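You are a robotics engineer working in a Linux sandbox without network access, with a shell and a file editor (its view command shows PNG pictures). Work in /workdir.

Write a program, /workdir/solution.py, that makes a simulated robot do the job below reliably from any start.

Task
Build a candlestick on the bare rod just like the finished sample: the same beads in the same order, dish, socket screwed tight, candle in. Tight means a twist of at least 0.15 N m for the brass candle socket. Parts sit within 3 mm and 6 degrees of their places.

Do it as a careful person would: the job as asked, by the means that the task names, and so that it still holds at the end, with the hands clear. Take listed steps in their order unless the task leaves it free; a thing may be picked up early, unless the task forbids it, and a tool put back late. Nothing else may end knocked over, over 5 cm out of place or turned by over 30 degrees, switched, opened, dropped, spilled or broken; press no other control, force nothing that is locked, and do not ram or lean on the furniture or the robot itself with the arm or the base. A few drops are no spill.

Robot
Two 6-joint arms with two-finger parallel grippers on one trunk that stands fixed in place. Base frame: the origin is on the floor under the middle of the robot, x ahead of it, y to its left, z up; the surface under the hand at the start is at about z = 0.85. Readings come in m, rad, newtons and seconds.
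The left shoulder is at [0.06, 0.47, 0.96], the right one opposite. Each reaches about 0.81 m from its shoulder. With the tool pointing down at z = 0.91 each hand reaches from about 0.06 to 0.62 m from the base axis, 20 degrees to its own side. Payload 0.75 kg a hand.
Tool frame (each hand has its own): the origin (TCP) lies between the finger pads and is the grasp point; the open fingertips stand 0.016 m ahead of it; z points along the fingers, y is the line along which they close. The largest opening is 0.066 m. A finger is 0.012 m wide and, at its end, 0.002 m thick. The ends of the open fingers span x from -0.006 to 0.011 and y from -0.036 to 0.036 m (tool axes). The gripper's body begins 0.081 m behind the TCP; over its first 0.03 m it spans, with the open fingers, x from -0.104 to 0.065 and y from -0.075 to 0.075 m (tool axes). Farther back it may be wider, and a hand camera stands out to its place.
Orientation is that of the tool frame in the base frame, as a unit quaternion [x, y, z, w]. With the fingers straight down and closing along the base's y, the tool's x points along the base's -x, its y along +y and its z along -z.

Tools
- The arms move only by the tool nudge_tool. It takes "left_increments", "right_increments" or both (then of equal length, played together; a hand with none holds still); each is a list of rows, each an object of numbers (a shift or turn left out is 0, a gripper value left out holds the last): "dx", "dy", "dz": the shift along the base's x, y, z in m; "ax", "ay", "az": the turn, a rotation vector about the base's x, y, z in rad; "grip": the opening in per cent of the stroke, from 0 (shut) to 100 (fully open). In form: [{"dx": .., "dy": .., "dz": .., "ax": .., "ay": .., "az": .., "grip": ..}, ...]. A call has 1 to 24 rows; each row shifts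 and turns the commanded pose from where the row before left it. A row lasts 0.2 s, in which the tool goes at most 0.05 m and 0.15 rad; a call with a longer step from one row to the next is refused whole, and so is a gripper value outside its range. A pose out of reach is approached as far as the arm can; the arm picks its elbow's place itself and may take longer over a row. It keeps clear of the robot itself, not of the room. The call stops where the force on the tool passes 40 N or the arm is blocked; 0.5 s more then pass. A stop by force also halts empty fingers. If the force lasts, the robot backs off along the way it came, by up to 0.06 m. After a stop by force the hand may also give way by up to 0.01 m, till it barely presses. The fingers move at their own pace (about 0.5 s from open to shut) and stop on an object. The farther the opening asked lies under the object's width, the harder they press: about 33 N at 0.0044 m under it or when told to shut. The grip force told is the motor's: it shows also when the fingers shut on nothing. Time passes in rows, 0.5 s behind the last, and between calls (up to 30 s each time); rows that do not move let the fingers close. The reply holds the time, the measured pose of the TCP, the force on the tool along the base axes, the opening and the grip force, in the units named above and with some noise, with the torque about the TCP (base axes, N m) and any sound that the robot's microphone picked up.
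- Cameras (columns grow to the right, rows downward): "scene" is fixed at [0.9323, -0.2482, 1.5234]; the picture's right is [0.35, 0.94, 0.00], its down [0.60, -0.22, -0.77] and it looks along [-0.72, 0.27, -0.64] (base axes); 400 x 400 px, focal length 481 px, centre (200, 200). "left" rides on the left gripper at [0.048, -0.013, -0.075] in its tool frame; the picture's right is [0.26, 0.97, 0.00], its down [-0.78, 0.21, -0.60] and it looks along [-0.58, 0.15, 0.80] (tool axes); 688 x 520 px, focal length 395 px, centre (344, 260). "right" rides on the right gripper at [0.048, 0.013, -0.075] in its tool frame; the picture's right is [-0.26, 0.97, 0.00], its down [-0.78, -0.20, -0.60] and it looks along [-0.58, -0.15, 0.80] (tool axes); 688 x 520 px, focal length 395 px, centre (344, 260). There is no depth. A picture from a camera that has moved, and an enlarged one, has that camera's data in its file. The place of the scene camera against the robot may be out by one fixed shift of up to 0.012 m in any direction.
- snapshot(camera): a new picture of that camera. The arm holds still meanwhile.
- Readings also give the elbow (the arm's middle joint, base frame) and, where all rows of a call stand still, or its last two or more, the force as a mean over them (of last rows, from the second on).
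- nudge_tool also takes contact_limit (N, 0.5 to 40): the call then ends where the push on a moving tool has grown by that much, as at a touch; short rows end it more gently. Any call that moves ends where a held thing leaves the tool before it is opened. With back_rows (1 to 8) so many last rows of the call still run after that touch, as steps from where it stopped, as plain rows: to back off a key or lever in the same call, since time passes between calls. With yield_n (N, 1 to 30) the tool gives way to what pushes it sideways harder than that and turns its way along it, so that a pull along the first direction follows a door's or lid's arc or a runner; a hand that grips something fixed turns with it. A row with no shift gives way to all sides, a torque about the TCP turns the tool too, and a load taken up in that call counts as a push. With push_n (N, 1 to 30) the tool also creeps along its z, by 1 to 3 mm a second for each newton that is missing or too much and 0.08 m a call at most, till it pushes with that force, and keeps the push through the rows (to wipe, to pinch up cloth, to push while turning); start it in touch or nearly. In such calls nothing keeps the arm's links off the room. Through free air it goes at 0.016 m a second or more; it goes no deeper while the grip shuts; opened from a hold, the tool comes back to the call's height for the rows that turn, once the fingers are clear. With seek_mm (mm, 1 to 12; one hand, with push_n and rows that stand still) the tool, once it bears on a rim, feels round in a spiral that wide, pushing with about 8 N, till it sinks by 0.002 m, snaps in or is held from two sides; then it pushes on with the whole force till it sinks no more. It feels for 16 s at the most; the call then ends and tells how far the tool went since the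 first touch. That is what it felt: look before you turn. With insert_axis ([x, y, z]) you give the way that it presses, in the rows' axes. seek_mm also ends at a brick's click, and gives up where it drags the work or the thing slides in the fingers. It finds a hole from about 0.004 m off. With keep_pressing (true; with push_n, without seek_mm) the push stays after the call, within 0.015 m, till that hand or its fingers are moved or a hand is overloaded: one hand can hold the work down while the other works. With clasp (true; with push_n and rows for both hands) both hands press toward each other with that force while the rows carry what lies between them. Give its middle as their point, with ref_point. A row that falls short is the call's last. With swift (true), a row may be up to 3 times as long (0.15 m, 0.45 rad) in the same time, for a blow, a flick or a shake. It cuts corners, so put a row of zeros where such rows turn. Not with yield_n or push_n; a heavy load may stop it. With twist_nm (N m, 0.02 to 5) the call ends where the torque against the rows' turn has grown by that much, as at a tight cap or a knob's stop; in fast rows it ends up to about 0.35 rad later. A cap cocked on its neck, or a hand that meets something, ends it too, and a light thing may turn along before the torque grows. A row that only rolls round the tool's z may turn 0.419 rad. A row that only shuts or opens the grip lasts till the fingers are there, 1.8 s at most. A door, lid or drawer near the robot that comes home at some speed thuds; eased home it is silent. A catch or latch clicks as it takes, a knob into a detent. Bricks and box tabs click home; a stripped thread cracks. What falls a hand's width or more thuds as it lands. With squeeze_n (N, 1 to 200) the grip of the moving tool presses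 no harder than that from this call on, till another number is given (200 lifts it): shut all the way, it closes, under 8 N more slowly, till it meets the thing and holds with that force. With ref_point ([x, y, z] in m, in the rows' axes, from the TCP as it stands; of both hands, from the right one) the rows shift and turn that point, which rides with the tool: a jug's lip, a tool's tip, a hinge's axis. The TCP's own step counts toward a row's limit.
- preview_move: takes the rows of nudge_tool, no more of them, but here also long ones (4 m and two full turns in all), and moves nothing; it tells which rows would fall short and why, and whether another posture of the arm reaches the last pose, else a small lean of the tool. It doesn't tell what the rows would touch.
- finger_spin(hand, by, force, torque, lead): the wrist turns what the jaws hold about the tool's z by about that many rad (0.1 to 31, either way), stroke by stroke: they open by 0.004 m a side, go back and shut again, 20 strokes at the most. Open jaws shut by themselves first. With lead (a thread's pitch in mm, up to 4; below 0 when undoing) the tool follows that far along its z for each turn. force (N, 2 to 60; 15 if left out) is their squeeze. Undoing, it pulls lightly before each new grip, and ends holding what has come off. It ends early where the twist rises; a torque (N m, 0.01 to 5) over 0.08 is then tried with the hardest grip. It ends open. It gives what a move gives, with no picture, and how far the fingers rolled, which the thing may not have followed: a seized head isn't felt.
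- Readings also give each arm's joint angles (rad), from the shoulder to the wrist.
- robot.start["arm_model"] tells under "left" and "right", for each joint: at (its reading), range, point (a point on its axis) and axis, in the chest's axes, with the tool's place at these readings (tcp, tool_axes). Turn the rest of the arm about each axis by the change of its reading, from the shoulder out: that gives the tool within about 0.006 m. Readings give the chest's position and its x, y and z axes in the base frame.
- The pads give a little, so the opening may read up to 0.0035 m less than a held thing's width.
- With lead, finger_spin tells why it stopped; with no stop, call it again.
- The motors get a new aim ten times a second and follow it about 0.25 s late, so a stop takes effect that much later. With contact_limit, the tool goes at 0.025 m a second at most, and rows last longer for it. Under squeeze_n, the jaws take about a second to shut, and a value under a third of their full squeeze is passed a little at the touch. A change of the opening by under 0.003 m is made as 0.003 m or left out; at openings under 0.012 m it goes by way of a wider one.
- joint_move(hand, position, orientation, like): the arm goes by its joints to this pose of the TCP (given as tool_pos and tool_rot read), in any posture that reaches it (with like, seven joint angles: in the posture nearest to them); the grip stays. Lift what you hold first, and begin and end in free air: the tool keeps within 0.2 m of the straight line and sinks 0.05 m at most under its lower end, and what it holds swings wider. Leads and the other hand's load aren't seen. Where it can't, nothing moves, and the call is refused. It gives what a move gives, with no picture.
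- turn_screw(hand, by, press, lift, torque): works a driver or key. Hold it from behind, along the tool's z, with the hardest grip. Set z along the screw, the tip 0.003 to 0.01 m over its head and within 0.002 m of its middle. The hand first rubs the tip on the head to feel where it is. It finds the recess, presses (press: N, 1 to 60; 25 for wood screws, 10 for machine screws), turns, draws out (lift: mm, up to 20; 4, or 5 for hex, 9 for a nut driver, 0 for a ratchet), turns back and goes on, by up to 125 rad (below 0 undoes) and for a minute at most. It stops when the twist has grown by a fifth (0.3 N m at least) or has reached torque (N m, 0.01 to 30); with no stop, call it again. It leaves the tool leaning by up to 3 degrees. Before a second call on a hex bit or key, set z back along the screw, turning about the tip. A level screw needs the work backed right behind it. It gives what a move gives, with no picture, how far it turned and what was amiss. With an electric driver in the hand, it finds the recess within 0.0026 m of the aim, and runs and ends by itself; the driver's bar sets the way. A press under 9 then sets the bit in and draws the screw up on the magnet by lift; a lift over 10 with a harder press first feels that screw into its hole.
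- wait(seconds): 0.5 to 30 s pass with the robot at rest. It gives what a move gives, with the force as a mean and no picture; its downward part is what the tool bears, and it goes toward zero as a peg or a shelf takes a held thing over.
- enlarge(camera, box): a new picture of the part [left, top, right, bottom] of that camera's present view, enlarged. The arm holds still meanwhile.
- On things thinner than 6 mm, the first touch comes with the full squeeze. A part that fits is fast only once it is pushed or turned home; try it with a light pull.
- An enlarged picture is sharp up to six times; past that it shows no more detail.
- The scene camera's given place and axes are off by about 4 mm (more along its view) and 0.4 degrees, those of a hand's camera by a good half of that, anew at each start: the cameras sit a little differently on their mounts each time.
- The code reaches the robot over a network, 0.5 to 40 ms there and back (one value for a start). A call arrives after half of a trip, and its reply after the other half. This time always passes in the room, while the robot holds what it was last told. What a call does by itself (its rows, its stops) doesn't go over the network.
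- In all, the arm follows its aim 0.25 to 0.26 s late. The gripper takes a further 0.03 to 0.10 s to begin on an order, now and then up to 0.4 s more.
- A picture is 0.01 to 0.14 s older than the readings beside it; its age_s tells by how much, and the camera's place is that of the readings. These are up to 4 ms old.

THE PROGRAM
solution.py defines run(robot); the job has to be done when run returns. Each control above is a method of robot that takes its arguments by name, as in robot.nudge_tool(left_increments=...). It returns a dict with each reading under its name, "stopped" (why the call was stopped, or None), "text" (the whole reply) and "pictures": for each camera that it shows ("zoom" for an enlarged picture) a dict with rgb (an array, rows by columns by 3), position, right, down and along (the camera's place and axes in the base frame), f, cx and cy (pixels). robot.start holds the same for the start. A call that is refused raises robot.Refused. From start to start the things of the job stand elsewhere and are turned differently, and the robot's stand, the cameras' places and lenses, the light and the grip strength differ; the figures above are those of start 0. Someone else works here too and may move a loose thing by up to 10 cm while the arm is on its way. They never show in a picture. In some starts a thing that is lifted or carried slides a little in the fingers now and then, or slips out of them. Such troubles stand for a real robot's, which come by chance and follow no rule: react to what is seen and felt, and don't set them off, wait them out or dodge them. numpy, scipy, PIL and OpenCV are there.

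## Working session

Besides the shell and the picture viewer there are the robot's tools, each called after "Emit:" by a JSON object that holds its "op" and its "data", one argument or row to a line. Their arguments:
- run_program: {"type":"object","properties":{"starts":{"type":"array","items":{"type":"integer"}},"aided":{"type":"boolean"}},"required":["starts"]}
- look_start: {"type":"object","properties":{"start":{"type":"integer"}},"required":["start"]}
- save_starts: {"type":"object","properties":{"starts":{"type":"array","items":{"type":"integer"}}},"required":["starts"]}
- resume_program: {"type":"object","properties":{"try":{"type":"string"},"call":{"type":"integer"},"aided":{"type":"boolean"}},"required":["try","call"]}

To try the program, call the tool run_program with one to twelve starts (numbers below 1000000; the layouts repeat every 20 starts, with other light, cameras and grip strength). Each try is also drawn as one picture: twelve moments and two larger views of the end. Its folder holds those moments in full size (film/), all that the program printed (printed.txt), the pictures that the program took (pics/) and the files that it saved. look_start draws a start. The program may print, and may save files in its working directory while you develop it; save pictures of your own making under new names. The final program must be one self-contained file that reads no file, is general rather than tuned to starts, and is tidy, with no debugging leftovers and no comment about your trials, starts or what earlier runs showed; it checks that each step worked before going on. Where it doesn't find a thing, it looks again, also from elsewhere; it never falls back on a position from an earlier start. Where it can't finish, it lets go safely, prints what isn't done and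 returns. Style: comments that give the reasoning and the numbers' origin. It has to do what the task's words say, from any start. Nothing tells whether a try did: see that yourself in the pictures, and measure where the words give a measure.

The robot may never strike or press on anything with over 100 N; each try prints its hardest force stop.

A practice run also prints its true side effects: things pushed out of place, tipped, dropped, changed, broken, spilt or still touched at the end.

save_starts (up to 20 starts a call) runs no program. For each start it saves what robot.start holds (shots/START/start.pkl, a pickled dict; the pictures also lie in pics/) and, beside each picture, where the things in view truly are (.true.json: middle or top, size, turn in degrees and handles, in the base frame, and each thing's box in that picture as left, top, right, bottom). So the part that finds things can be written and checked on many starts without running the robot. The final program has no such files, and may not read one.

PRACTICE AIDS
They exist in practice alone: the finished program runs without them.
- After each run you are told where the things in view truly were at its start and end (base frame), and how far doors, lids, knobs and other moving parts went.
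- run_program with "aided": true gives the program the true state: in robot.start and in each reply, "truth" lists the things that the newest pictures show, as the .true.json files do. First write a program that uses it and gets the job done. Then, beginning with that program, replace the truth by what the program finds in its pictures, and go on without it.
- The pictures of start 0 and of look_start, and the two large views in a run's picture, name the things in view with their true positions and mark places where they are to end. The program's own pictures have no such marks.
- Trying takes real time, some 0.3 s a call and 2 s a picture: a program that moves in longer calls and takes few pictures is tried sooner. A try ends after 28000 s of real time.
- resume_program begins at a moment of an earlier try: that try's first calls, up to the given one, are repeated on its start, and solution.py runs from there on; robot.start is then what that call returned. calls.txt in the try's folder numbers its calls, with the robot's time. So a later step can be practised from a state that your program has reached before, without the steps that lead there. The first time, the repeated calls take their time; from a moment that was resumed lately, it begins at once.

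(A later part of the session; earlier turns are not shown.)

```bash
cd /workdir && cat src/p3_arm.py
```

```text
# ----------------------------------------------------------------------------------------
# The arms: geometry, the errors of their readings, and moving against joint friction.
# ----------------------------------------------------------------------------------------

TIP = 0.016                     # the fingertips stand this far ahead of the TCP
OPEN = 0.066
ROW = ("dx", "dy", "dz", "ax", "ay", "az")
JOINTS = [0, 1, 3, 4, 5, 6]     # of the seven readings, the third is a dummy
# The hands' cameras in the tool's frame: the described places, to a tenth of a millimetre.
CAMERA_PLACE = {"left": np.array([0.0477, -0.0125, -0.0749]), "right": np.array([0.0477, 0.0125, -0.0749])}
# Half the width of each joint's dead band (rad), measured by moving it to and fro.
DEAD_BAND = np.array([2.5, 18, 8, 3, 4, 3]) * 0.001
# How far each joint rests below its command (rad per N m of the arm's own weight), and how
# stiffly it presses (N m per rad); both from commands set against readings.
SAG = np.array([0, 3.3, 1.3, 8, 5, 0]) * 0.001
STIFFNESS = np.array([70, 165, 240, 18, 58, 12])


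def about(axis, a):
    """Rotation matrices about y (1) or z (2), for an array of angles."""
    i, j = (axis + 1) % 3, (axis + 2) % 3
    R = np.zeros(np.shape(a) + (3, 3))
    R[..., axis, axis] = 1
    R[..., i, i] = R[..., j, j] = np.cos(a)
    R[..., j, i] = np.sin(a)
    R[..., i, j] = -np.sin(a)
    return R


def tool_axes(yaw, tilt):
    """Fingers down and closing level, then tipped by `tilt` toward the heading `yaw`."""
    return about(2, yaw) @ about(1, np.pi - np.asarray(tilt))


def wrap(a):
    return (a + np.pi) % (2 * np.pi) - np.pi


def picture_axes(picture):
    return Rotation.from_matrix(np.c_[picture["right"], picture["down"], picture["along"]]).as_matrix()


def finger_bodies(width):
    """Each finger as two convex bodies (tool frame): from its tip to its knee, and on to its root.

    The corners are fitted to the fingers' outlines in the hands' pictures.
    """
    bodies = []
    for side in (-1, 1):
        tip = [(x, y, TIP) for x in (-0.001, 0.0093) for y in (0, 0.002)]
        knee = [(x, y, -0.040) for x in (-0.022, 0.027) for y in (0.002, 0.025)]
        root = [(x, y, z) for y in (0.002, 0.028)
                for x, z in ((-0.027, -0.055), (0.036, -0.046), (0.036, -0.060), (-0.02, -0.081), (0.02, -0.081))]
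        for body in (tip + knee, knee + root):
            bodies.append((np.array(body) + [0, width / 2, 0]) * [1, side, 1])
    return bodies


class Arm:
    """One arm. Its joint angles q are: heading, upper arm's lean, elbow, roll, pitch, roll.

    "Read" poses are those that the motors tell; p and R are the true ones, in the frame in
    which the table is level at TABLE.
    """

    # How large the errors tend to be: joint offsets (6, rad), give under weight (4, rad per
    # N m), the camera's turn (3, rad), the shoulder's shift (3, m), the camera's shift (3, m).
    SPREAD = 0.001 * np.array([20, 8, 12, 40, 20, 40, 0.3, 1.5, 2, 5, 4, 4, 2, 3, 3, 2, 2, 2, 2])

    def __init__(self, robot, name):
        self.robot, self.name, self.other = robot, name, None
        start, model = robot.start, robot.start["arm_model"][name]
        chest = np.array(start["chest position"])
        points = np.array(model["point"])[JOINTS] + chest
        tcp = np.array(model["tcp"]) + chest
        self.shoulder = points[1]
        self.links = np.linalg.norm([points[2] - points[1], points[4] - points[2], tcp - points[4]], axis=1)
        q = self.joints_for(tcp, np.array(model["tool_axes"]).T)[0]
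        self.signs = np.sign(np.sum(self.jacobian(q)[3:].T * np.array(model["axis"])[JOINTS], axis=1))
        self.zero = q - self.signs * np.array(model["at"])[JOINTS]
        self.limits = np.sort(self.zero[:, None] + self.signs[:, None] * np.array(model["range"])[JOINTS])

        picture = start["pictures"][name]
        R = Rotation.from_quat(start[name + "_tool_rot"]).as_matrix()
        self.white = white_of(picture["rgb"])
        self.camera_axes = R.T @ picture_axes(picture)
        # The TCP's reading and the camera's place differ by a fixed bias of a millimetre or so.
        self.bias = start[name + "_tool_pos"] - (picture["position"] - R @ CAMERA_PLACE[name])
        self.errors, self.calibrated = np.zeros(len(self.SPREAD)), False
        self.lead = np.zeros(6)         # where each joint's command lies in its dead band
        self.readings = 1
        self.load = None                # the Thing in the fingers, in the tool's frame
        self.push = 0.0                 # the force with which it is to press down
        self.note(start)
        # The commanded pose can't be read. It follows the rows exactly, and where it began
        # is averaged from the places at which the joints come to rest.
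        self.command, self.rests = self.pose_for(self.q + self.strain(self.q)), 1
        self.open_view = self.view_of(picture)

    # --- geometry

    def chain(self, q):
        """Elbow, wrist, TCP, and the frames after the forearm, its roll, and at the tool."""
        q = np.asarray(q)
        heading = about(2, q[..., 0])
        elbow = self.shoulder + self.links[0] * (heading @ about(1, q[..., 1]))[..., 2]
        forearm = heading @ about(1, q[..., 1] + q[..., 2])
        wrist = elbow + self.links[1] * forearm[..., 2]
        rolled = forearm @ about(2, q[..., 3])
        R = rolled @ about(1, q[..., 4]) @ about(2, q[..., 5])
        return elbow, wrist, wrist + self.links[2] * R[..., 2], forearm, rolled, R

    def pose_for(self, q):
        chain = self.chain(q)
        return chain[2], chain[5]

    def jacobian(self, q):
        elbow, wrist, p, forearm, rolled, R = self.chain(q)
        axes = np.array([UP, forearm[:, 1], forearm[:, 1], forearm[:, 2], rolled[:, 1], R[:, 2]])
        return np.vstack([np.cross(axes, p - [self.shoulder, self.shoulder, elbow, wrist, wrist, wrist]).T, axes.T])

    def joints_for(self, p, R):
        """Joint angles (elbow up) for a pose, and the length by which the arm could still stretch."""
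        a, b, c = self.links
        d = p - c * R[..., 2] - self.shoulder
        far = np.linalg.norm(d, axis=-1)
        heading = np.arctan2(d[..., 1], d[..., 0])
        bend = np.arccos(np.clip((far ** 2 - a * a - b * b) / (2 * a * b), -1, 1))
        lean = np.arccos(d[..., 2] / far) - np.arctan2(b * np.sin(bend), a + b * np.cos(bend))
        W = np.swapaxes(about(2, heading) @ about(1, lean + bend), -1, -2) @ R
        return np.stack([heading, lean, bend, np.arctan2(W[..., 1, 2], W[..., 0, 2]),
                         np.arccos(np.clip(W[..., 2, 2], -1, 1)),
                         np.arctan2(W[..., 2, 1], -W[..., 2, 0])], axis=-1), a + b - far

    def weight(self, q):
        """The torque of the arm's own weight about each joint."""
        elbow, wrist, _, forearm, rolled, R = self.chain(q)
        # The links as point masses (kg), as usual for an arm of this size.
        upper = (0.8, 0.3 * self.shoulder + 0.7 * elbow)
        lower = (0.7, (elbow + wrist) / 2)
        hand = (0.9, wrist + 0.08 * R[..., 2] - 0.015 * R[..., 0])
        torques = [sum(np.sum(np.cross(at - pivot, -9.81 * mass * UP) * axis, -1) for mass, at in masses)
                   for pivot, axis, masses in ((self.shoulder, forearm[..., 1], (upper, lower, hand)),
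                                               (elbow, forearm[..., 1], (lower, hand)),
                                               (wrist, forearm[..., 2], (hand,)),
                                               (wrist, rolled[..., 1], (hand,)))]
        return np.stack([0 * torques[0], *torques, 0 * torques[0]], -1)

    def joint_errors(self, q, errors):
        """True minus read joint angles: a fixed offset, and a give in step with the weight's torque."""
        return errors[:6] + self.weight(q) * np.r_[0, errors[6:10], 0]

    def strain(self, q):
        """How far the commands have to lie off these joint angles to bear the arm and to push."""
        return -SAG * self.weight(q) - self.push * self.jacobian(q)[2] / STIFFNESS

    def true_pose(self, p, R, errors=None):
        """Where the tool truly is when it is read at p, R."""
        errors = self.errors if errors is None else errors
        q = self.joints_for(p, R)[0]
        (p0, R0), (p1, R1) = self.pose_for(q), self.pose_for(q + self.joint_errors(q, errors))
        return p + p1 - p0 + errors[13:16], R1 @ np.swapaxes(R0, -1, -2) @ R

    def read_joints(self, p, R):
        """The joint readings at which the tool is truly at p, R."""
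        true = self.joints_for(p - self.errors[13:16], R)[0]
        return true - self.joint_errors(true - self.joint_errors(true, self.errors), self.errors)

    def camera_pose(self, p, R, errors=None):
        """The camera's true place and axes when the tool is read at p, R."""
        errors = self.errors if errors is None else errors
        p, R = self.true_pose(p, R, errors)
        return p + R @ (CAMERA_PLACE[self.name] + errors[16:]), R @ turn(errors[10:13]) @ self.camera_axes

    # --- readings and pictures

    def note(self, reply):
        n = self.name
        self.q = self.zero + self.signs * np.array(reply[n + "_joint angles"])[JOINTS]
        self.width = reply[n + "_gripper_width"]
        self.force = np.array(reply.get(n + "_mean force", reply[n + "_ft_force"]))  #DEV
        self.twist = reply[n + "_wrist_torque"][2]      # what resists a clockwise turn
        # The joints tell the tool's orientation with less noise than its own reading has,
        # once their zeros have been averaged from many readings.
        p = reply[n + "_tool_pos"] - self.bias
        self.readings += 1
        drift = wrap(self.joints_for(p, Rotation.from_quat(reply[n + "_tool_rot"]).as_matrix())[0] - self.q)
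        self.zero += drift / min(self.readings, 30)
        self.set_read(p, self.pose_for(self.q + drift / min(self.readings, 30))[1])
        return reply

    def set_read(self, p, R):
        self.read = p, R
        self.p, self.R = self.true_pose(p, R)

    def pose(self):
        """The tool's present place, yaw and tilt."""
        yaw = self.facing(self.p, np.arctan2(-self.R[0, 1], self.R[1, 1]))
        return np.r_[self.p, yaw, np.arctan2(self.R[:2, 2] @ [np.cos(yaw), np.sin(yaw)], -self.R[2, 2])]

    def heading(self, places):
        """The direction in which these places lie from the shoulder."""
        return np.arctan2(places[..., 1] - self.shoulder[1], places[..., 0] - self.shoulder[0])

    def facing(self, place, yaw):
        """The same yaw, counted so that the wrist is turned by under half a turn."""
        return self.heading(place) + wrap(yaw - self.heading(place))

    def grip_tilt(self):
        """The tilt at which the load is upright."""
        return np.arctan2(-self.load.axis[0], -self.load.axis[2])

    def view_of(self, picture):
        R = picture_axes(picture) @ self.camera_axes.T
        self.set_read(picture["position"] - R @ CAMERA_PLACE[self.name], R)
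        view = View(picture, self, self.read)
        for body in finger_bodies(self.width):
            view.block(self.p + body @ self.R.T, view.f * 0.009)
        view.keep()
        return view

    def look(self):
        """A picture, once the arm has come to rest: pictures are a little older than readings."""
        self.rest()
        return self.view_of(self.robot.snapshot(camera=self.name)["pictures"][self.name])

    def would_see(self, poses, points):
        """From each pose, which points the camera would see past the open fingers, and how far off."""
        R = tool_axes(poses[:, 3], poses[:, 4])
        local = (points - poses[:, None, :3]) @ R - CAMERA_PLACE[self.name]
        local = local @ self.camera_axes
        pixels = self.open_view.centre + self.open_view.f * local[..., :2] / np.maximum(local[..., 2:], 0.001)
        # 25 px from the fingers and the picture's edge leave room for a part and for errors.
        free = cv2.erode(self.open_view.kept, np.ones((51, 51)), borderValue=0)
        return pick(free, np.clip(pixels, -9, 9000)) > 0.5, np.linalg.norm(local, axis=2)

    def bodies(self):
        """The arm as convex bodies, for what it hides from the other cameras."""
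        boxes = [grid((-0.036, 0.036), (-0.075, 0.075), (-0.081, -0.12)),
                 grid((-0.104, 0.065), (-0.03, 0.03), (-0.07, -0.15))]
        elbow, wrist = self.chain(self.q)[:2]
        cube = grid(*[(-0.035, 0.035)] * 3)
        joints = self.shoulder, elbow, wrist, (wrist + self.p) / 2
        links = [np.vstack([a + cube, b + cube]) for a, b in zip(joints, joints[1:])]
        return [self.p + body @ self.R.T for body in finger_bodies(self.width) + boxes] + links

    # --- moving

    def send(self, rows, **options):
        try:
            reply = self.note(self.robot.nudge_tool(**{self.name + "_increments": rows}, **options))
        except self.robot.Refused as refusal:
            raise Setback(str(refusal))
        if reply["stopped"]:            # the robot then takes both measured poses as its commands
            for arm in (self, self.other):
                arm.note(reply)
                arm.command, arm.rests, arm.push, arm.lead = arm.read, 2, 0.0, np.zeros(6)
            raise Setback(reply["stopped"])
        if "out of reach" in reply["text"]:     # that row was the last, and the command lies where the arm got to
            self.command, self.rests, self.lead = self.pose_for(self.q + self.strain(self.q)), 1, np.zeros(6)
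            raise Setback("the arm has fallen short")
        for row in rows:
            step = np.array([row.get(key, 0) for key in ROW])
            self.command = self.command[0] + step[:3], turn(step[3:]) @ self.command[1]

    def steer(self, changes):
        """Takes the joints' commands through these changes from where they are, a row or more each."""
        # With the wrist nearly straight, the command's two rolls may be far from the arm's.
        start = self.joints_for(*(self.command if self.q[4] > 0.2 else self.read))[0]
        p, R = self.pose_for(start + np.vstack([np.zeros(6), changes]))
        rows = []
        for shift, twist in zip(np.diff(p, axis=0), rotvec(R[1:] @ np.swapaxes(R[:-1], 1, 2))):
            n = int(max(np.linalg.norm(shift) / 0.048, np.linalg.norm(twist) / 0.145)) + 1
            rows += [dict(zip(ROW, (np.r_[shift, twist] / n).tolist()))] * n
        for i in range(0, len(rows), 24):
            self.send(rows[i:i + 24])

    def press(self, force):
        """Changes the force with which the tool presses on what it rests on.

        The shoulder does the pushing, once its command has crossed its dead band.
        """
        before, self.push = self.strain(self.q) + self.lead, force
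        self.lead[1] = DEAD_BAND[1]
        self.steer(np.arange(1, 5)[:, None] / 4 * (self.strain(self.q) + self.lead - before))

    def rest(self, seconds=0.5):
        self.note(self.robot.wait(seconds=seconds))

    def grip(self, width, **options):
        self.send([{"grip": float(np.clip(100 * width / OPEN, 0, 100))}], **options)

    def follow(self, changes, least, bound=False):
        """Takes the joints through these changes from their present angles, one row each.

        A joint stays put till its command has crossed its dead band, so the command leads
        by that much, wherever the joint is to go farther than `least`. A `bound` hand goes
        as the thing in its fingers lets it, so its readings tell nothing of the bands.
        """
        start = self.q.copy()
        lead, turning_point, commands = self.lead.copy(), np.zeros(6), [self.lead.copy()]
        for change, ahead in zip(changes, np.vstack([changes[1:], changes[-1:]])):
            way = np.sign(ahead - turning_point) * (np.abs(ahead - turning_point) > least)
            lead = np.where(way != 0, way * DEAD_BAND, lead)
            turning_point = np.where(way != 0, ahead, turning_point)
            commands.append(change + lead)
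        strains = [self.strain(start + change) - self.strain(start) for change in changes]
        self.steer(np.array(commands[1:]) - commands[0] + strains)
        if bound:
            self.lead = lead
            return
        # A joint that slid has its command at the band's edge; one that didn't is short of it.
        gone = self.q - start
        slid = (np.abs(changes).max(axis=0) > 0.03) | (gone * lead > 0.002 * DEAD_BAND)
        short = np.clip(commands[-1] - gone, -0.9 * DEAD_BAND, 0.9 * DEAD_BAND)
        self.lead = np.where(slid, np.sign(lead) * DEAD_BAND, short)
        if slid[1] and slid[2] and np.abs(changes[-1, :5]).max() > 0.1:
            self.rests += 1
            (p, R), count = self.command, min(self.rests, 15)
            p1, R1 = self.pose_for(self.joints_for(*self.read)[0] + self.lead + self.strain(self.q))
            self.command = p + (p1 - p) / count, turn(rotvec(R1 @ R.T) / count) @ R

    def through(self, p, R):
        """Takes the tool through these true poses; a joint isn't troubled for under 0.0015 rad."""
        q = np.unwrap(np.vstack([self.joints_for(*self.read)[0], self.read_joints(p, R)]), axis=0)
        changes = q[1:] - q[0]
        self.follow(changes * (np.abs(changes).max(axis=0) > 0.0015), 0.0015)

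    def straight(self, p, R=None, step=0.02):
        """Moves the tool on a straight line, in rows of about `step`."""
        twist = np.zeros(3) if R is None else rotvec(R @ self.R.T)
        n = int(max(np.linalg.norm(p - self.p) / step, np.linalg.norm(twist) / (5 * step))) + 1
        s = np.arange(1, n + 1)[:, None] / n
        self.through(self.p + s * (p - self.p), turn(s * twist) @ self.R)

    def adjust(self, shift, twist, upright, shoulder=True):
        """A small move, by those joints that make it most surely.

        Taking up a dead band jolts the tool by about a fifth of the band, and a joint's travel
        is good to a sixth, so it can be better to leave a joint alone. `upright` weighs an
        error in height against one to the side; 0.02 rad weigh as much as 1 mm.
        """
        weights = np.array([1, 1, upright, 0.05, 0.05, 0.02])
        J, wanted = self.jacobian(self.q) * weights[:, None], np.r_[shift, twist] * weights
        options_by_cost = []
        for free in itertools.product((0, 1), {0, shoulder}, *[(0, 1)] * 4):
            K = J * free
            change = np.linalg.solve(K.T @ K + np.diag(np.sum(J ** 2, axis=0)) / 400, K.T @ wanted)
            doubt = free * (np.abs(np.sign(change) * DEAD_BAND - self.lead) / 10 + np.abs(change) / 6 + 0.0003)
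            options_by_cost.append((np.sum((J @ change - wanted) ** 2) + np.sum((J * doubt) ** 2), change))
        change = min(options_by_cost, key=lambda option: option[0])[1]
        self.glide(change, np.linalg.norm(shift))

    def glide(self, change, length):
        """Changes the joint angles evenly, at 15 mm a second."""
        n = int(length / 0.003) + 2
        self.follow(np.arange(1, n + 1)[:, None] / n * change, 0.0002)

    def sink(self, distance):
        """Lowers the tool by the shoulder alone. At the rod's height that is nearly straight down."""
        self.glide(-distance / self.jacobian(self.q)[2, 1] * np.eye(6)[1], abs(distance))

    def line_up(self, p, R, leeway=0.0008, tries=6):
        """Brings the tool to where the shoulder alone will take it down through p."""
        for _ in range(tries):
            arc = self.jacobian(self.q)[:3, 1]
            shift = p - self.p - (p - self.p)[2] * arc / arc[2]
            if flat(shift) < leeway:
                break
            self.adjust(shift, rotvec(R @ self.R.T), upright=0.25, shoulder=False)

    def settle(self, p, R, leeway=0.001, height=0.002, level=0.015, tries=5):
        """Corrects what a move has left over, till the tool is this near its aim."""
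        for _ in range(tries):
            shift, twist = p - self.p, rotvec(R @ self.R.T)
            if flat(shift) < leeway and abs(shift[2]) < height and flat(twist) < level:
                break
            self.adjust(shift, twist, upright=leeway / height)


def box_around(picture, t, R, points):
    """The box of a camera's view, in its own proportions, that holds these points."""
    size = np.array(picture["rgb"].shape[1::-1], float)
    local = (np.reshape(points, (-1, 3)) - t) @ R
    u = [picture["cx"], picture["cy"]] + picture["f"] * local[:, :2] / np.maximum(local[:, 2:], 0.01)
    half = size / 2 * np.clip((np.ptp(u, axis=0) / size).max(), 1 / 6, 1)      # sharp up to six times
    middle = np.clip((u.min(0) + u.max(0)) / 2, half, size - half)
    return np.r_[middle - half, middle + half].round(1).tolist()
```

```bash
cd /workdir && ls runs | tail -22; grep -n "candle" runs/044_*79*/printed.txt | head -30; cat dev/sum.sh dev/res.sh; sed -n 1,144p src/p1_parts.py
```

```text
043_start74
043_start75
043_start76
043_start77
044_start74
044_start78
044_start79
044_start80
044_start81
044_start82
044_start83
044_start84
044_start85
044_start86
044_start87
044_start88
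045_start74
045_start79
045_start80
045_start82
045_start83
045_start87
11:Stopped: the green bead can't be found. Not done: green bead, dish, socket, candle.
#!/bin/bash
for d in /workdir/runs/$1_*; do echo -n "== $(basename $d): "; grep -E "SETBACK|DONE|^real|Error|^<run_path>.*GiveUp|relay|no way|^screw|SCREWED" $d/log.txt | sed -E 's/DONE ([a-z]{2})[a-z]* .*/\1/; s/SETBACK put_on/SB/' | tr '\n' ';' | cut -c1-1100; echo; grep -E "Stopped|Not conf|EXC" $d/printed.txt; done
#!/bin/bash
grep -E "RESULT (lies|GAVE|on rod|dev)|SETBACK|^pick|^shove|^get out|^relay|^put away" /workdir/runs/$1/log.txt | sed -E "s/np.float64//; s/array//g; s/SETBACK [_a-z]+ \('[a-z]*',\)/SB/; s/ miss .*//; s/[()]//g; s/RESULT //; s/ +/ /g; s/it isn't where it was/not there/; s/\. / /g; s/\.([],])/\1/g; s/ yaw / /; s/ tilt / /; s/\] \[[^]]*\],/]/" | cut -c1-110 | awk '{k=$0; sub(/[0-9]+$/,"",k); if(k!=p) print; p=k}'
import collections
import contextlib
import functools
import itertools

import cv2
import numpy as np
from scipy.spatial.transform import Rotation

MM = 0.001
UP, DOWN = np.array([0.0, 0.0, 1.0]), np.array([0.0, 0.0, -1.0])
TABLE = 0.85                    # the surface's height, from the robot's description
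HANDS = ("left", "right")


class Setback(Exception):
    """A step didn't work out; it is to be tried anew after a fresh look."""


class Lost(Setback):
    """The candlestick isn't where it was last seen."""


class GiveUp(Exception):
    """The job can't be finished."""


# ----------------------------------------------------------------------------------------
# The parts: all are solids of revolution. Sizes in mm, measured in close-up pictures.
# ----------------------------------------------------------------------------------------

class Shape:
    """A convex solid of revolution whose origin is the middle of its axis."""

    def __init__(self, profile, rings=(), grip=None, wall=None, side=0):
        profile = np.array(profile, float) * MM
        self.height = profile[:, 1].max()
        self.radius = profile[:, 0].max()
        self.profile = profile - [0, self.height / 2]
        # Sharp circles inside the outline: radius, height, face (1 top, -1 bottom, 0 side), is a hole.
        self.rings = [(r * MM, z * MM - self.height / 2, face, hole) for r, z, face, hole in rings]
        # Height over its bottom at which the fingers take it.
        self.grip = self.height / 2 if grip is None else grip * MM
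        # They close on the whole of it, or on its wall at their left (1) or right (-1) side.
        self.width, self.side = wall * MM if side else 2 * self.radius, side
        self.aside = side * (self.radius - self.width / 2)
        self.reversible = np.allclose(self.profile[::-1] * [1, -1], self.profile)
        self.rolls = self.height > self.radius      # a flatter part drops on a face
        self.lands_on_head = self.profile[-1, 0] > 0.01 and not self.reversible

    def rest(self, axis):
        """The height of its middle when it lies on the table with this axis."""
        return TABLE + np.max(self.profile @ [flat(axis), -axis[2]])


def rounded(radius, height, bulge, reach=90.0):
    """Profile whose side is an elliptic arc that stands out by `bulge`."""
    a = np.radians(np.linspace(-reach, reach, 17))
    return np.c_[radius - bulge * (1 - np.cos(a)), height / 2 * (1 + np.sin(a) / np.sin(a[-1]))]


def bead(profile, grip=None):
    top = max(z for _, z in profile)
    return Shape(profile, [(3.6, top, 1, True), (3.6, 0, -1, True)], grip)


BALL = bead(rounded(15.5, 26, 14.7, 60.4))
RING = bead(rounded(24.45, 15, 6.9, 85))
DISH = [(27.4, 0), (27.85, 0.5), (27.85, 8.2)], [(3.5, 3, 1, False), (24.3, 8.2, 1, False), (27.85, 8.2, 0, False)]
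# Taken by its wall, with one fingertip just over its floor, the dish needs less room.
DISH_BY_WALL = [Shape(*DISH, grip=10.8, wall=3.5, side=side) for side in (1, -1)]
SHAPES = {
    "teal": bead([(24.2, 0), (24.95, 0.7), (24.95, 8.9), (12.9, 20)], grip=4.5),
    "yellow": BALL, "green": BALL, "blue": BALL,
    "purple": RING, "red": RING,
    "pink": bead([(15.9, 0), (16.9, 1), (16.9, 20), (15.9, 21)]),
    "black": bead([(22.3, 0), (23.4, 1.1), (23.4, 10.9), (22.3, 12)]),
    "orange": bead([(11.9, 0), (22, 5.9), (22, 14.1), (11.9, 20)]),
    "dish": Shape(*DISH),
    "socket": Shape([(8.5, 0), (13.55, 6.2), (13.75, 30)],
                    [(10.9, 28.8, 1, True), (4, 0, -1, True), (13.75, 30, 0, False), (13.55, 6.2, 0, False)], 18),
    "candle": Shape([(8.2, 0), (10.45, 2.3), (10.45, 68), (7.8, 76.3), (2.5, 80)], grip=40),
    "foot": Shape([(51.5, 0), (51.9, 2), (51.9, 14.9), (50.5, 17), (30, 22), (10, 24)]),
    "cup": Shape([(26, 0), (38.5, 83)]),
    "block": Shape([(30, 0), (30, 24)]),
}
BEADS = ("teal", "green", "blue", "purple", "red", "pink", "orange", "yellow", "black")
GREY = ("black", "foot")

# Colour of each kind once the table is balanced to white: ranges of hue (degrees),
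# saturation and brightness, as they appear in sun and shade.
COLOURS = {
    "teal": ((160, 190), (0.22, 1), (0.12, 2)),
    "yellow": ((37, 56), (0.42, 1), (0.45, 2)),
    "green": ((90, 135), (0.2, 1), (0.12, 2)),
    "blue": ((212, 238), (0.28, 1), (0.15, 2)),
    "purple": ((248, 285), (0.18, 1), (0.15, 2)),
    "red": ((-6, 8), (0.35, 1), (0.25, 2)),
    "pink": ((-38, -11), (0.18, 1), (0.3, 2)),
    "orange": ((10, 23.5), (0.45, 1), (0.45, 2)),
    "black": (None, (0, 0.14), (0.1, 0.52)),
    "dish": ((185, 250), (0.04, 0.2), (0.2, 0.9)),
    "foot": (None, (0, 0.28), (0.2, 0.85)),
    "socket": ((30, 50), (0.55, 1), (0.12, 2)),
    "rod": ((30, 52), (0.45, 1), (0.15, 2)),
    "far rod": ((30, 60), (0.15, 1), (0.15, 2)),        # two pixels wide, it blends with what is behind
    "candle": ((33, 62), (0.09, 0.33), (0.45, 2)),
    "cup": ((22, 34), (0.3, 0.8), (0.15, 0.95)),
    "block": ((28, 38), (0.33, 0.55), (0.35, 1.0)),
}


def grid(xs, ys, zs):
    return np.array(list(itertools.product(xs, ys, zs)), float)


def unit(v):
    v = np.asarray(v, float)
    return v / np.maximum(np.linalg.norm(v, axis=-1, keepdims=True), 1e-12)


def turn(vector):
    return Rotation.from_rotvec(vector).as_matrix()


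def rotvec(R):
    return Rotation.from_matrix(R).as_rotvec()


def across(axis):
    """Two unit vectors at right angles to the axis and to each other."""
    e = unit(np.cross(axis, [1, 0, 0] if abs(axis[0]) < 0.9 else [0, 1, 0]))
    return e, np.cross(axis, e)


def angle(a, b):
    return float(np.arccos(np.clip(unit(a) @ unit(b), -1, 1)))


def flat(v):
    """Length of a vector's horizontal part."""
    return float(np.hypot(v[0], v[1]))
```

```bash
cd /workdir && cat src/p2_vision.py; cat dev/e16.py dev/log.py dev/rec.py
```

```text
# ----------------------------------------------------------------------------------------
# Seeing: colour tells what a thing is, its outline fitted to the edges tells where it is.
# ----------------------------------------------------------------------------------------

def white_of(rgb):
    """The table's colour in a picture: the brightest fifth of its pale pixels. A cast tints it by up to 30 %."""
    rgb = rgb.astype(np.float32)
    low, high = rgb.min(2), rgb.max(2)
    plain = (high - low < 0.45 * high) & (high < 253)
    return np.median(rgb[plain & (low >= np.percentile(low[plain], 80))], axis=0)


def within(x, low, high, soft):
    """1 inside a range, falling to 0 over `soft` across each of its ends."""
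    return np.clip(np.minimum(x - low, high - x) / soft + 0.5, 0, 1)


def pick(image, pixels):
    """An image's values at fractional pixels (an array of n x m x 2)."""
    pixels = np.asarray(pixels, np.float32)
    return cv2.remap(image, pixels[..., 0], pixels[..., 1], cv2.INTER_LINEAR,
                     borderMode=cv2.BORDER_CONSTANT, borderValue=0)


class View:
    """A picture with its camera; R has the picture's right, down and along as columns."""

    def __init__(self, picture, camera, read):
        self.camera, self.read = camera, read
        self.t, self.R = camera.camera_pose(*read)
        self.f, self.centre = picture["f"], np.array([picture["cx"], picture["cy"]]) - 0.5
        # The colour cast stays, but each picture has its own exposure. Only a picture that is
        # nearly all table is dimmed, and by under a third, so a darker "white" isn't the table.
        balanced = picture["rgb"] / camera.white
        level = max(0.7, np.percentile(balanced[::3, ::3].min(axis=2), 90))
        self.rgb = cv2.GaussianBlur((balanced / level).astype(np.float32), (0, 0), 0.7)
        self.size = np.array(self.rgb.shape[1::-1])
        self.hsv = cv2.cvtColor(self.rgb, cv2.COLOR_RGB2HSV)
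        # Edges are sought in brightness and two colour differences. Colour weighs more,
        # since shadows make edges in brightness alone.
        self.tone = cv2.transform(self.rgb, np.float32([[.33, .33, .33], [1.3, -1.3, 0], [0, 1.3, -1.3]]))
        self.free = np.ones(self.rgb.shape[:2], np.float32)     # 0 where the view is blocked
        self.likeness = {}
        self.keep()

    def keep(self):
        """What is marked as blocked so far stays so."""
        self.kept = self.free.copy()

    def clear(self):
        self.free[:] = self.kept

    def project(self, points):
        local = (np.asarray(points) - self.t) @ self.R
        return self.centre + self.f * local[..., :2] / np.maximum(local[..., 2:], 0.003)

    def depth(self, point):
        return (point - self.t) @ self.R[:, 2]

    def shows(self, point, margin=0.0):
        u = self.project(point)
        return self.depth(point) > 0.02 and bool(np.all((u > margin) & (u < self.size - margin)))

    def block(self, points, margin=0):
        """Marks the convex body spanned by these points as standing in the way."""
        if self.depth(points).min() < 0.005:
            return
        hull = cv2.convexHull(np.clip(self.project(points), -9000, 9000).astype(np.int32))
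        cv2.fillConvexPoly(self.free, hull, 0)
        if margin:
            cv2.polylines(self.free, [hull], True, 0, int(2 * margin) + 1)

    def like(self, kind):
        """How well each pixel's colour suits a kind of thing, from 0 to 1."""
        if kind not in self.likeness:
            hue, sat, val = COLOURS[kind]
            h, s, v = cv2.split(self.hsv)
            p = within(s, sat[0] or -1, sat[1] + (sat[1] == 1), 0.02 + 0.15 * sat[0])
            p *= within(v, *val, 0.08)
            if hue:
                off = (h - np.mean(hue) + 180) % 360 - 180
                p *= within(np.abs(off), -99, np.ptp(hue) / 2, 2 + 0.1 * np.ptp(hue))
            self.likeness[kind] = p.astype(np.float32)
        return self.likeness[kind]


def circles(profile, centre, axis, count=72):
    """Points on the circles (radius, height) around an axis: circles x count x 3."""
    e, g = across(axis)
    a = np.linspace(0, 2 * np.pi, count, endpoint=False)[:, None]
    profile = np.asarray(profile)
    return centre + profile[:, 1, None, None] * axis + profile[:, 0, None, None] * (np.cos(a) * e + np.sin(a) * g)


def border(view, points, count):
    """Evenly spaced points on the outline of a convex body, and its normals in the picture."""
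    u = view.project(points)
    order = cv2.convexHull(u.astype(np.float32), returnPoints=False)[:, 0]
    order = np.r_[order, order[0]]
    sides = np.diff(u[order], axis=0)
    length = np.r_[0, np.cumsum(np.linalg.norm(sides, axis=1))]
    at = (np.arange(count) + 0.5) / count * length[-1]
    i = np.searchsorted(length, at) - 1
    part = ((at - length[i]) / (length[i + 1] - length[i]))[:, None]
    return points[order[i]] * (1 - part) + points[order[i + 1]] * part, unit(sides[i][:, ::-1] * [1, -1])


OUTLINE, HOLE, CREASE = 0, 1, 2


def model_edges(view, shape, centre, axis, inner):
    """Where a shape should show edges: points in space, normals in the picture, sorts."""
    parts = [border(view, circles(shape.profile, centre, axis).reshape(-1, 3), 110) + (OUTLINE,)]
    for r, z, face, hole in shape.rings if inner else ():
        ring, eye = circles([(r, z)], centre, axis)[0], unit(view.t - centre - z * axis)
        points, normals = border(view, ring, 24 if r < 0.005 else 48)
        if face == 0:                   # on the side: its nearer part shows
            shown = unit(points - centre - z * axis) @ unit(eye - axis * (eye @ axis)) > 0.3
            parts.append((points[shown], normals[shown], CREASE))
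        elif face * eye @ axis > 0.15:  # seen from under 9 degrees, a circle is too flat to be told
            parts.append((points, normals, HOLE if hole else CREASE))
    return (np.vstack([p[0] for p in parts]), np.vstack([p[1] for p in parts]),
            np.concatenate([np.full(len(p[0]), p[2]) for p in parts]))


def find_edges(view, kind, pixels, normals, sorts, reach):
    """For each model point: the offset to the best edge along its normal, and its merit."""
    step = max(0.7, reach / 16)
    n = int(np.ceil(reach / step)) + 5
    t = np.arange(-n, n + 1) * step
    line = pixels[:, None] + t[:, None] * normals[:, None]
    side = normals[:, None, ::-1] * [1.2, -1.2] * step
    tone = (pick(view.tone, line - side) + pick(view.tone, line) + pick(view.tone, line + side)) / 3
    slope = np.gradient(tone, axis=1)
    rise = np.linalg.norm(slope, axis=2) / (0.25 + np.minimum(tone[..., 0], 0.6))
    colour, free = pick(view.like(kind), line), pick(view.free, line)
    k = np.arange(5, 2 * n - 4)
    inside = (colour[:, k - 3] + colour[:, k - 4] + colour[:, k - 5]) / 3
    outside = (colour[:, k + 3] + colour[:, k + 4] + colour[:, k + 5]) / 3
    brighter = slope[:, k, 0] > 0
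    anyhow = 0.5 if kind == "dish" else 0.15        # lit from the table, the dish's wall loses its faint colour
    outline = (anyhow + (1 - anyhow) * inside) * (np.where(brighter, 1, 0.3) if kind in GREY else 1 - 0.75 * outside)
    if kind == "socket":                # at a glancing angle brass mirrors whatever is near
        outline = np.maximum(outline, 0.7)
    hole = brighter * within(tone[:, k - 3, 0], -1, 0.3, 0.25)
    suits = np.select([sorts[:, None] == OUTLINE, sorts[:, None] == HOLE], [outline, hole], 0.6)
    peak = (rise[:, k] >= rise[:, k - 1]) & (rise[:, k] > rise[:, k + 1])
    clear = np.minimum(free[:, k - 3], free[:, k + 3]) > 0.99
    merit = rise[:, k] ** 2 / (rise[:, k] ** 2 + 0.03 ** 2) * rise[:, k] ** 0.25 * 1.5 * suits * peak * clear
    best = np.argmax(merit * np.exp(-1.5 * (t[k] / reach) ** 2), axis=1)
    rows = np.arange(len(best))
    a, b, c = (rise[rows, k[best] + d] for d in (-1, 0, 1))
    offset = t[k[best]] + step * np.clip(0.5 * (a - c) / np.minimum(a - 2 * b + c, -1e-9), -0.5, 0.5)
    return offset, np.minimum(merit[rows, best], 1), clear[:, len(k) // 2]


def edge_slopes(view, points, normals, pivot):
    """How far each edge moves along its normal (px) as the body shifts and turns."""
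    local = (points - view.t) @ view.R
    pull = np.c_[normals, -np.sum(normals * local[:, :2], 1) / local[:, 2]] * view.f / local[:, 2:]
    pull = pull @ view.R.T
    return np.c_[pull, np.cross(points - pivot, pull)]


class Fit:
    """A thing's pose as fitted in one view, and how well the picture bears it out."""

    def __init__(self, centre, axis, doubt, support, seen, hole):
        self.centre, self.axis = centre, axis
        self.doubt = doubt                  # the covariance of its shift and turn, 6 x 6
        self.support = support              # share of the visible outline that has its edge
        self.seen = seen                    # share of the outline that isn't hidden
        self.hole = hole                    # share of the hole's rim that has its edge (1 if hidden)


def fit_edges(view, kind, edges_at, centre, axis, spread, reach):
    """Moves a model till its edges lie on the picture's, in ever narrower searches.

    `spread` is how far the first guess may be off (3 shifts, 3 turns), `reach` the first
    search's width in pixels.
    """
    prior = np.diag(1 / np.asarray(spread, float) ** 2)
    so_far = np.zeros(6)
    reaches = [r for r in reach * 0.6 ** np.arange(12) if r > 3.5]
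    for reach in reaches[:1] + reaches + [3.5, 3, 3]:
        points, normals, sorts = edges_at(centre, axis, reach)
        offset, merit, seen = find_edges(view, kind, view.project(points), normals, sorts, reach)
        slopes = edge_slopes(view, points, normals, centre)
        change = np.zeros(6)
        for width in np.array([1, 0.5, 0.3, 0.22, 0.22]) * reach:
            # Neighbouring points err together, so each counts as good to 2 px at best.
            weight = merit / (1 + ((offset - slopes @ change) / width) ** 2) ** 2 / max(2, reach / 3) ** 2
            information = slopes.T @ (slopes * weight[:, None])
            change = np.linalg.solve(information + prior, slopes.T @ (weight * offset) - prior @ so_far)
        so_far += change
        centre, axis = centre + change[:3], turn(change[3:]) @ axis
    hit = (np.abs(offset - slopes @ change) < 1.6) & (merit > 0.04)
    outline, hole = seen & (sorts == OUTLINE), seen & (sorts == HOLE)
    # What the edges can't tell: the model's size is good to 0.7 %, its shape to 0.1 mm and 5 mrad.
    doubt = np.linalg.inv(information + prior) + np.diag([1e-4 ** 2] * 3 + [0.005 ** 2] * 3)
    doubt[:3, :3] += 0.007 ** 2 * np.outer(centre - view.t, centre - view.t)
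    return Fit(centre, axis, doubt, np.sum(hit & outline) / max(outline.sum(), 8),
               outline.sum() / np.sum(sorts == OUTLINE), 1 - np.sum(~hit & hole) / max(hole.sum(), 8))


def fit_part(view, kind, centre, axis=UP, shift=0.01, lean=0.002, reach=0.006):
    """Fits a part near a guessed pose; `shift`, `lean` and `reach` tell how far off that may be."""
    shape = SHAPES[kind]
    scale = view.f / max(view.depth(centre), 0.03)

    def edges_at(c, a, width):
        return model_edges(view, shape, c, a, inner=width < 0.004 * scale or width < 4)

    spread = np.r_[np.broadcast_to(shift, 3), np.broadcast_to(lean, 3)]
    return fit_edges(view, kind, edges_at, centre, axis, spread, reach * scale)


def match(view, kind, centres, axis=UP, blur=2):
    """How a part suits at each place: its colour inside the outline and just outside, and the
    share of the outline that lies on a contrast within `blur` pixels."""
    shape = SHAPES[kind]
    rays = unit(centres - view.t)
    e = unit(np.cross(rays, axis + [1e-6, 0, 0]))
    a = np.linspace(0, 2 * np.pi, 24, endpoint=False)[:, None]
    ways = np.cos(a) * e[:, None] + np.sin(a) * np.cross(rays, e)[:, None]
    along = ways @ axis
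    sideways = ways - along[..., None] * axis
    # The body's farthest point in each of these directions lies on its outline. On a straight
    # side that is an end of it, so the side's middle is taken where it is nearly as far.
    extent = np.linalg.norm(sideways, axis=2)[..., None] * shape.profile[:, 0] + along[..., None] * shape.profile[:, 1]
    farthest = extent > extent.max(axis=2, keepdims=True) - 0.0001
    r, z = (farthest @ shape.profile / farthest.sum(axis=2, keepdims=True)).transpose(2, 0, 1)
    edge = r[..., None] * unit(sideways) + z[..., None] * axis

    def mean(values, u):
        """Over the points that aren't hidden; more than half hidden counts against it."""
        free = pick(view.free, u)
        return (values * free).sum(axis=1) / np.maximum(free.sum(axis=1), 0.5 * free.shape[1])

    inner, outer, rim = (view.project(centres[:, None] + offsets)
                         for offsets in (np.hstack([0.8 * edge, 0.45 * edge]), edge + 0.005 * ways, edge))
    tone, step = cv2.blur(view.tone, (blur | 1, blur | 1)), 0.8 * blur * unit(outer - rim)
    rise = pick(tone, rim + step) - pick(tone, rim - step)
    size = np.sum(rise ** 2, axis=2) * (rise[..., 0] > 0 if kind in GREY else 1)
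    like = view.like(kind)
    return mean(pick(like, inner), inner), mean(pick(like, outer), outer), mean(size / (size + 0.01), rim)


def candidates(view, kind, allowed, count=3, axis=UP):
    """The places on the table that look most like this part, with their scores."""
    shape = SHAPES[kind]
    stride = int(np.clip(view.f / (view.t[2] - TABLE) * 0.0012, 1, 6))
    coloured = cv2.blur(view.like(kind) * view.free, (4 * stride + 1,) * 2) + (kind == "foot")
    rows, columns = np.nonzero(coloured[::stride, ::stride] > 0.15)
    rays = np.c_[(np.c_[columns, rows] * stride - view.centre) / view.f, np.ones(len(rows))] @ view.R.T
    rays = rays[rays[:, 2] < -0.1]
    centres = view.t + rays * ((shape.rest(axis) - view.t[2]) / rays[:, 2:])
    centres = centres[allowed(centres)]
    centres = centres[::len(centres) // 20000 + 1]
    if not len(centres):
        return []
    inside, outside, contrast = match(view, kind, centres, axis, max(2, stride))
    # A grey thing's shadow has its colour, so there the outline has to tell.
    colour = np.minimum(1, 2 * inside) if kind in GREY else np.clip(inside - 0.7 * outside, 0, 1)
    return peaks(centres, colour * contrast ** (2 if kind in GREY else 0.5), 1.5 * shape.radius, 0.1, count)


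def peaks(places, scores, apart, least, count):
    """The best places that lie some way apart, with their scores."""
    found, scores = [], scores.copy()
    while len(found) < count and scores.max() > least:
        best = np.argmax(scores)
        found.append((places[best], float(scores[best])))
        scores[np.linalg.norm(places - places[best], axis=1) < apart] = 0
    return found


def fuse(values, doubts):
    """The mean of some measurements, each weighted by the inverse of its covariance."""
    weights = np.linalg.inv(doubts)
    return np.linalg.solve(weights.sum(axis=0), np.einsum("nij,nj->i", weights, values))
_run=run
def run(robot):
    import traceback,time
    robot=Rec(robot); t0=time.time()
    try: _run(robot)
    except Exception: log(traceback.format_exc()); print('EXC')
    finally:
        log('real %.0f s cpu %.0f'%(time.time()-t0,time.process_time()))
        robot.save(); open('log.txt','w').write('\n'.join(LOG))


# ---- development only
LOG=[]
def log(*a):
    with np.printoptions(precision=1,suppress=True,linewidth=200):
        LOG.append(' '.join(str(x) for x in a))
MISS={}
def log_misses(camera,own,miss):
    MISS[getattr(camera,'name','scene')]=np.linalg.norm(miss,axis=1)
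def _st(self,n,a,centre,tilt):
    T=self.robot.truth; s,f=T.get('socket'),T.get('foot')
    e=a.p-at_socket(centre,a.pose()[3],tilt)[:3]
    log(n,e*1e3,'Fz %.0f T %.2f w %.1f'%(a.force[2],a.twist,a.width*1e3),*(() if s is None else (s['centre'],f['yaw'],f['tilt'],(s['yaw']-f['yaw'])%360)))
Job.st=_st


# ---- development only: records every call
import pickle as _pk
class Rec:
    def __init__(s,r):
        s._r=r; s.start=r.start; s.Refused=r.Refused; s.log=[]; s.truth={}; s.n=0; s._t(r.start); s.clock=0
    def _t(s,r):
        K={'teal':'teal','yellow':'yellow','green':'green','blue':'blue ball','purple':'purple','red':'red ring','pink':'pink','black':'black disc','orange':'orange','dish':'drip dish','socket':'socket','candle':'cream candle','foot':'candlestick foot','sample':'sample','block':'candle block'}
        for t in r.get('truth') or []:
            for k,n in K.items():
                if n in t['name'] and 'centre' in t: s.truth[k]=t
            if 'cup' in t['name']: s.truth['cup%d'%round(t['centre'][1]*20)]=t
    def __getattr__(s,name):
        f=getattr(s._r,name)
        def g(**k):
            r=f(**k); s._t(r); s.n+=1; s.clock=r.get('clock',s.clock)
            d={a:b for a,b in r.items() if a!='pictures'}; d.update(call=name,args=k,n=s.n)
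            if r.get('pictures'): d['pics']={c:{a:b for a,b in p.items() if a!='rgb'} for c,p in r['pictures'].items()}
            s.log.append(d); return r
        return g
    def save(s,**k): _pk.dump(dict(log=s.log,start=s.start,**k),open('log.pkl','wb'))
def _register():
    import sys,types
    m=types.ModuleType('sol'); m.__dict__.update(globals()); sys.modules['sol']=m
    for v in list(globals().values()):
        if isinstance(v,type) and v.__module__==__name__: v.__module__='sol'
def checkpoint(job,name):
    _register()
    class P(_pk.Pickler):
        def persistent_id(s,o): return 'robot' if isinstance(o,Rec) else None
    with open('ckpt_%s.pkl'%name,'wb') as f: P(f).dump((job,job.robot.n,job.robot.truth))
    log('CHECKPOINT',name,'call',job.robot.n)
def restore(robot,path):
    _register()
    class U(_pk.Unpickler):
        def persistent_load(s,o): return robot
    job,robot.n,t=U(open(path,'rb')).load(); robot.truth={**t,**robot.truth}
    return job
```

```bash
cd /workdir && grep -n "candle" runs/044_start79/log.txt | head -30; grep -n "candle" runs/04[12]_start59/log.txt | head -30; grep -h "^pick candle" runs/044_*/log.txt; cat dev/replay.py; cat dev/k30.py
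```

```text
12:  find candle [ 359.7 -212.7  890. ] [  0.   0. 100.] merit 0.72
13:  find candle [ 344. -214.  890.] [  0.   0. 100.] merit 0.60
14:  find candle [687.6  13.4 890. ] [  0.   0. 100.] merit 0.22
runs/041_start59/log.txt:12:  find candle [ 559.4 -253.6  890. ] [  0.   0. 100.] merit 0.08
runs/041_start59/log.txt:13:  find candle [ 559.6 -248.3  890. ] [  0.   0. 100.] merit 0.08
runs/041_start59/log.txt:14:  find candle [ 559.6 -212.9  890. ] [  0.   0. 100.] merit 0.11
runs/041_start59/log.txt:31:  find candle [ 562.9 -249.4  889.8] [  0.   0. 100.] merit 0.09
runs/041_start59/log.txt:32:  find candle [ 572.8 -242.6  890. ] [  0.   0. 100.] merit 0.07
runs/041_start59/log.txt:33:  find candle [ 546.  -212.3  890.1] [  0.   0. 100.] merit 0.10
runs/041_start59/log.txt:40:  find candle [ 562.9 -249.4  890. ] [  0.   0. 100.] merit 0.10
runs/041_start59/log.txt:41:  find candle [ 550.2 -222.7  860.4] [40.2 91.6  0. ] merit 0.08
runs/041_start59/log.txt:42:  find candle [ 548.4 -221.4  860.4] [ -0. 100.  -0.] merit 0.31
runs/041_start59/log.txt:43:  find candle [ 545.1 -222.9  860.4] [-35.   93.7  -0. ] merit 0.18
runs/041_start59/log.txt:44:  find candle [ 558.8 -227.8  860.5] [-81.   58.6  -0. ] merit 0.03
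runs/041_start59/log.txt:45:  find candle [ 558.6 -236.8  860.4] [-79.9 -60.1  -0. ] merit 0.06
runs/041_start59/log.txt:46:  find candle [ 545.3 -241.3  860.4] [-35.4 -93.5  -0. ] merit 0.12
runs/041_start59/log.txt:47:  find candle [ 548.4 -242.1  860.4] [   0.1 -100.     0. ] merit 0.35
runs/041_start59/log.txt:48:  find candle [ 551.8 -240.1  860.4] [ 46.2 -88.7   0. ] merit 0.12
runs/041_start59/log.txt:49:  find candle [ 563.2 -231.   860.4] [ 83.  -55.8   0. ] merit 0.02
runs/041_start59/log.txt:50:  find candle [ 562.9 -249.4  890. ] [  0.   0. 100.] merit 0.10
runs/041_start59/log.txt:51:  find candle [ 551.  -222.3  860.4] [35.9 93.3  0. ] merit 0.07
runs/041_start59/log.txt:52:  find candle [ 548.4 -221.5  860.4] [ -0.1 100.   -0. ] merit 0.35
runs/041_start59/log.txt:53:  find candle [ 545.3 -223.3  860.4] [-35.8  93.4  -0. ] merit 0.17
runs/041_start59/log.txt:54:  find candle [ 558.7 -227.7  860.4] [-81.2  58.3  -0. ] merit 0.03
runs/041_start59/log.txt:55:  find candle [ 558.7 -236.7  860.4] [-79.5 -60.7  -0. ] merit 0.05
runs/041_start59/log.txt:56:  find candle [ 547.9 -230.9  860.5] [-44.  -89.8  -0. ] merit 0.07
runs/041_start59/log.txt:57:  find candle [ 548.4 -242.1  860.4] [   0. -100.    0.] merit 0.31
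runs/041_start59/log.txt:58:  find candle [ 552.  -240.1  860.4] [ 47.7 -87.9   0. ] merit 0.13
runs/041_start59/log.txt:59:  find candle [ 563.4 -231.   860.5] [ 83.2 -55.5   0. ] merit 0.02
runs/041_start59/log.txt:60:  find candle [ 392.5 -222.8  889.8] [  0.   0. 100.] merit 0.75
runs/041_start59/log.txt:61:  find candle [ 394.6 -239.8  860.4] [100.    1.9  -0. ] merit 0.19
runs/041_start59/log.txt:62:  find candle [ 424.9 -226.4  860.4] [87.3 48.8  0. ] merit 0.23
runs/041_start59/log.txt:63:  find candle [ 387.1 -263.4  860.4] [46.9 88.3 -0. ] merit 0.19
pick candle right yaw 0.05 tilt 0.80 [ 403.3 -208.4  890.4] (array([-0. ,  0.3,  0.7]), np.float64(0.91)) 1 miss 0.78
pick candle right yaw 1.59 tilt -0.47 [ 261.9 -281.6  860.4] False 0 miss 0.78
pick candle right yaw 0.21 tilt 0.80 [ 260.9 -296.   890. ] False 0 miss 0.78
pick candle left yaw 0.21 tilt 0.60 [381.8 -17.1 890.1] False 1 miss 0.61
pick candle right yaw -0.84 tilt 0.80 [ 585.6 -596.9  891.3] False 0 miss 0.77
pick candle right yaw -0.84 tilt 0.80 [ 587.6 -601.4  890. ] False 0 miss 0.77
pick candle right yaw 1.58 tilt -0.47 [ 262.2 -373.3  860.4] False 0 miss 0.77
pick candle left yaw 0.21 tilt 0.60 [381.8 -17.2 890. ] False 1 miss 0.6
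pick candle right yaw -0.16 tilt 0.60 [ 387.9 -316.   889.9] (array([-0.7,  0.2,  0.6]), np.float64(0.95)) 1 miss 0.61
pick candle left yaw -1.25 tilt 0.70 [ 272.  -177.9  890.1] (array([ 0.1, -0.3,  0.1]), np.float64(0.9)) 1 miss 0.71
pick candle left yaw -1.24 tilt 0.70 [ 283.9 -186.   890.6] (array([ 0.5, -0.9, -0.3]), np.float64(0.88)) 1 miss 0.86
pick candle left yaw -0.96 tilt 0.60 [ 319.1 -127.5  890.2] (array([-0.1,  0.2,  0.4]), np.float64(0.99)) 2 miss 0.8
pick candle right yaw -0.08 tilt 0.60 [ 452.  -246.3  890.1] (array([-0.1,  0.1,  0.4]), np.float64(0.87)) 2 miss 1.15
pick candle right yaw 0.10 tilt 0.60 [ 293.  -275.5  890. ] (array([ 0.3,  0.1, -0.1]), np.float64(0.87)) 1 miss 0.54
pick candle right yaw 0.04 tilt 0.60 [ 316.2 -279.8  889.7] (array([ 0.7, -0.3, -0.6]), np.float64(0.92)) 1 miss 0.88
pick candle right yaw 0.04 tilt 0.60 [ 396.1 -218.8  889.5] (array([-0.7,  0.2,  0.5]), np.float64(0.94)) 1 miss 0.74
pick candle left yaw -1.03 tilt 0.60 [ 399.2 -100.   890. ] (array([-0.1,  0.4,  0.3]), np.float64(0.96)) 2 miss 0.65
pick candle right yaw -0.50 tilt 0.60 [ 455.7 -430.3  889.9] (array([-0.1,  0.6, -0.3]), np.float64(0.94)) 1 miss 1.76
pick candle right yaw 0.23 tilt 0.60 [ 336.2 -169.4  890.1] (array([-0.4,  0.1,  0.5]), np.float64(0.9)) 2 miss 1.23
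"""Replays a recorded try through the solution.py saved with it."""
import sys,glob,json,pickle,os,types,copy
import numpy as np,cv2
np.set_printoptions(precision=1,suppress=True,linewidth=220)
class End(BaseException): pass
class Replay:
    class Refused(Exception): pass
    def __init__(s,d,stop=None):
        s.d=d; D=pickle.load(open(d+'/log.pkl','rb')); s.L=D['log']; s.start=D['start']; s.i=0; s.stop=stop
        fs=sorted(glob.glob(d+'/pics/*.png'),key=lambda f:int(os.path.basename(f).split('_')[0]))
        s.fs=[f for f in fs if int(os.path.basename(f).split('_')[0])>0]; s.k=0; s.file=None
    def __getattr__(s,name):
        def g(**k):
            if s.i>=len(s.L) or s.i==s.stop: raise End()
            r=dict(s.L[s.i]); s.i+=1
            if r['call']!=name: print('DIVERGED',s.i,r['call'],name); raise End()
            if name in('snapshot','enlarge'):
                r['pictures']={}
                for c,p in r['pics'].items():
                    s.file=s.fs[s.k]; s.k+=1; assert s.file.endswith(c+'.png'),(s.file,c,s.i)
                    r['pictures'][c]=dict(p,rgb=cv2.imread(s.file)[...,::-1].copy())
            return r
        return g
def module(d):
    m=types.ModuleType('sol'); sys.modules['sol']=m
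    exec(compile(open(d+'/solution.py').read(),d+'/solution.py','exec'),m.__dict__); return m
def play(d,m,stop=None):
    r=Replay(d,stop); rec=m.Rec(r); m.RP=r; m.REC=rec
    job=m.JOB=m.Job(rec)
    try: job.build()
    except End: pass
    except Exception as e: print('EXC',repr(e))
    return job
if __name__=='__main__':
    d='/workdir/runs/'+sys.argv[1]; m=module(d); play(d,m)
    old=open(d+'/log.txt').read().split('\n'); n=0
    for a,b in zip(m.LOG,old):
        if a!=b: print(a);print(b);break
        n+=1
    print(n,len(old),m.RP.i,len(m.RP.L))
exec(open('/workdir/dev/replay.py').read().split("if __name__")[0])
import io,contextlib
for run in sys.argv[1:]:
    d='/workdir/runs/'+run; m=module(d)
    L=pickle.load(open(d+'/log.pkl','rb'))['log']
    T=next(np.array(x['centre']) for r in L for x in r.get('truth') or [] if 'block' in x['name'])
    fc=m.Room.find_cups; out=[]
    def f(s,view):
        fc(s,view)
        c=m.candidates(s.hide_known(view,'block'),'block',m.in_work_area,2)
        out.append(('S' if view.camera is s.scene else 'h')+' '+' '.join('%.2f%s'%(sc,'*' if m.flat(p-T)<.03 else '') for p,sc in c))
    m.Room.find_cups=f
    def ro(s,foot): raise End()
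    m.Job.read_order=ro
    with contextlib.redirect_stdout(io.StringIO()): job=play(d,m)
    print(run,' | '.join(out),flush=True)
```

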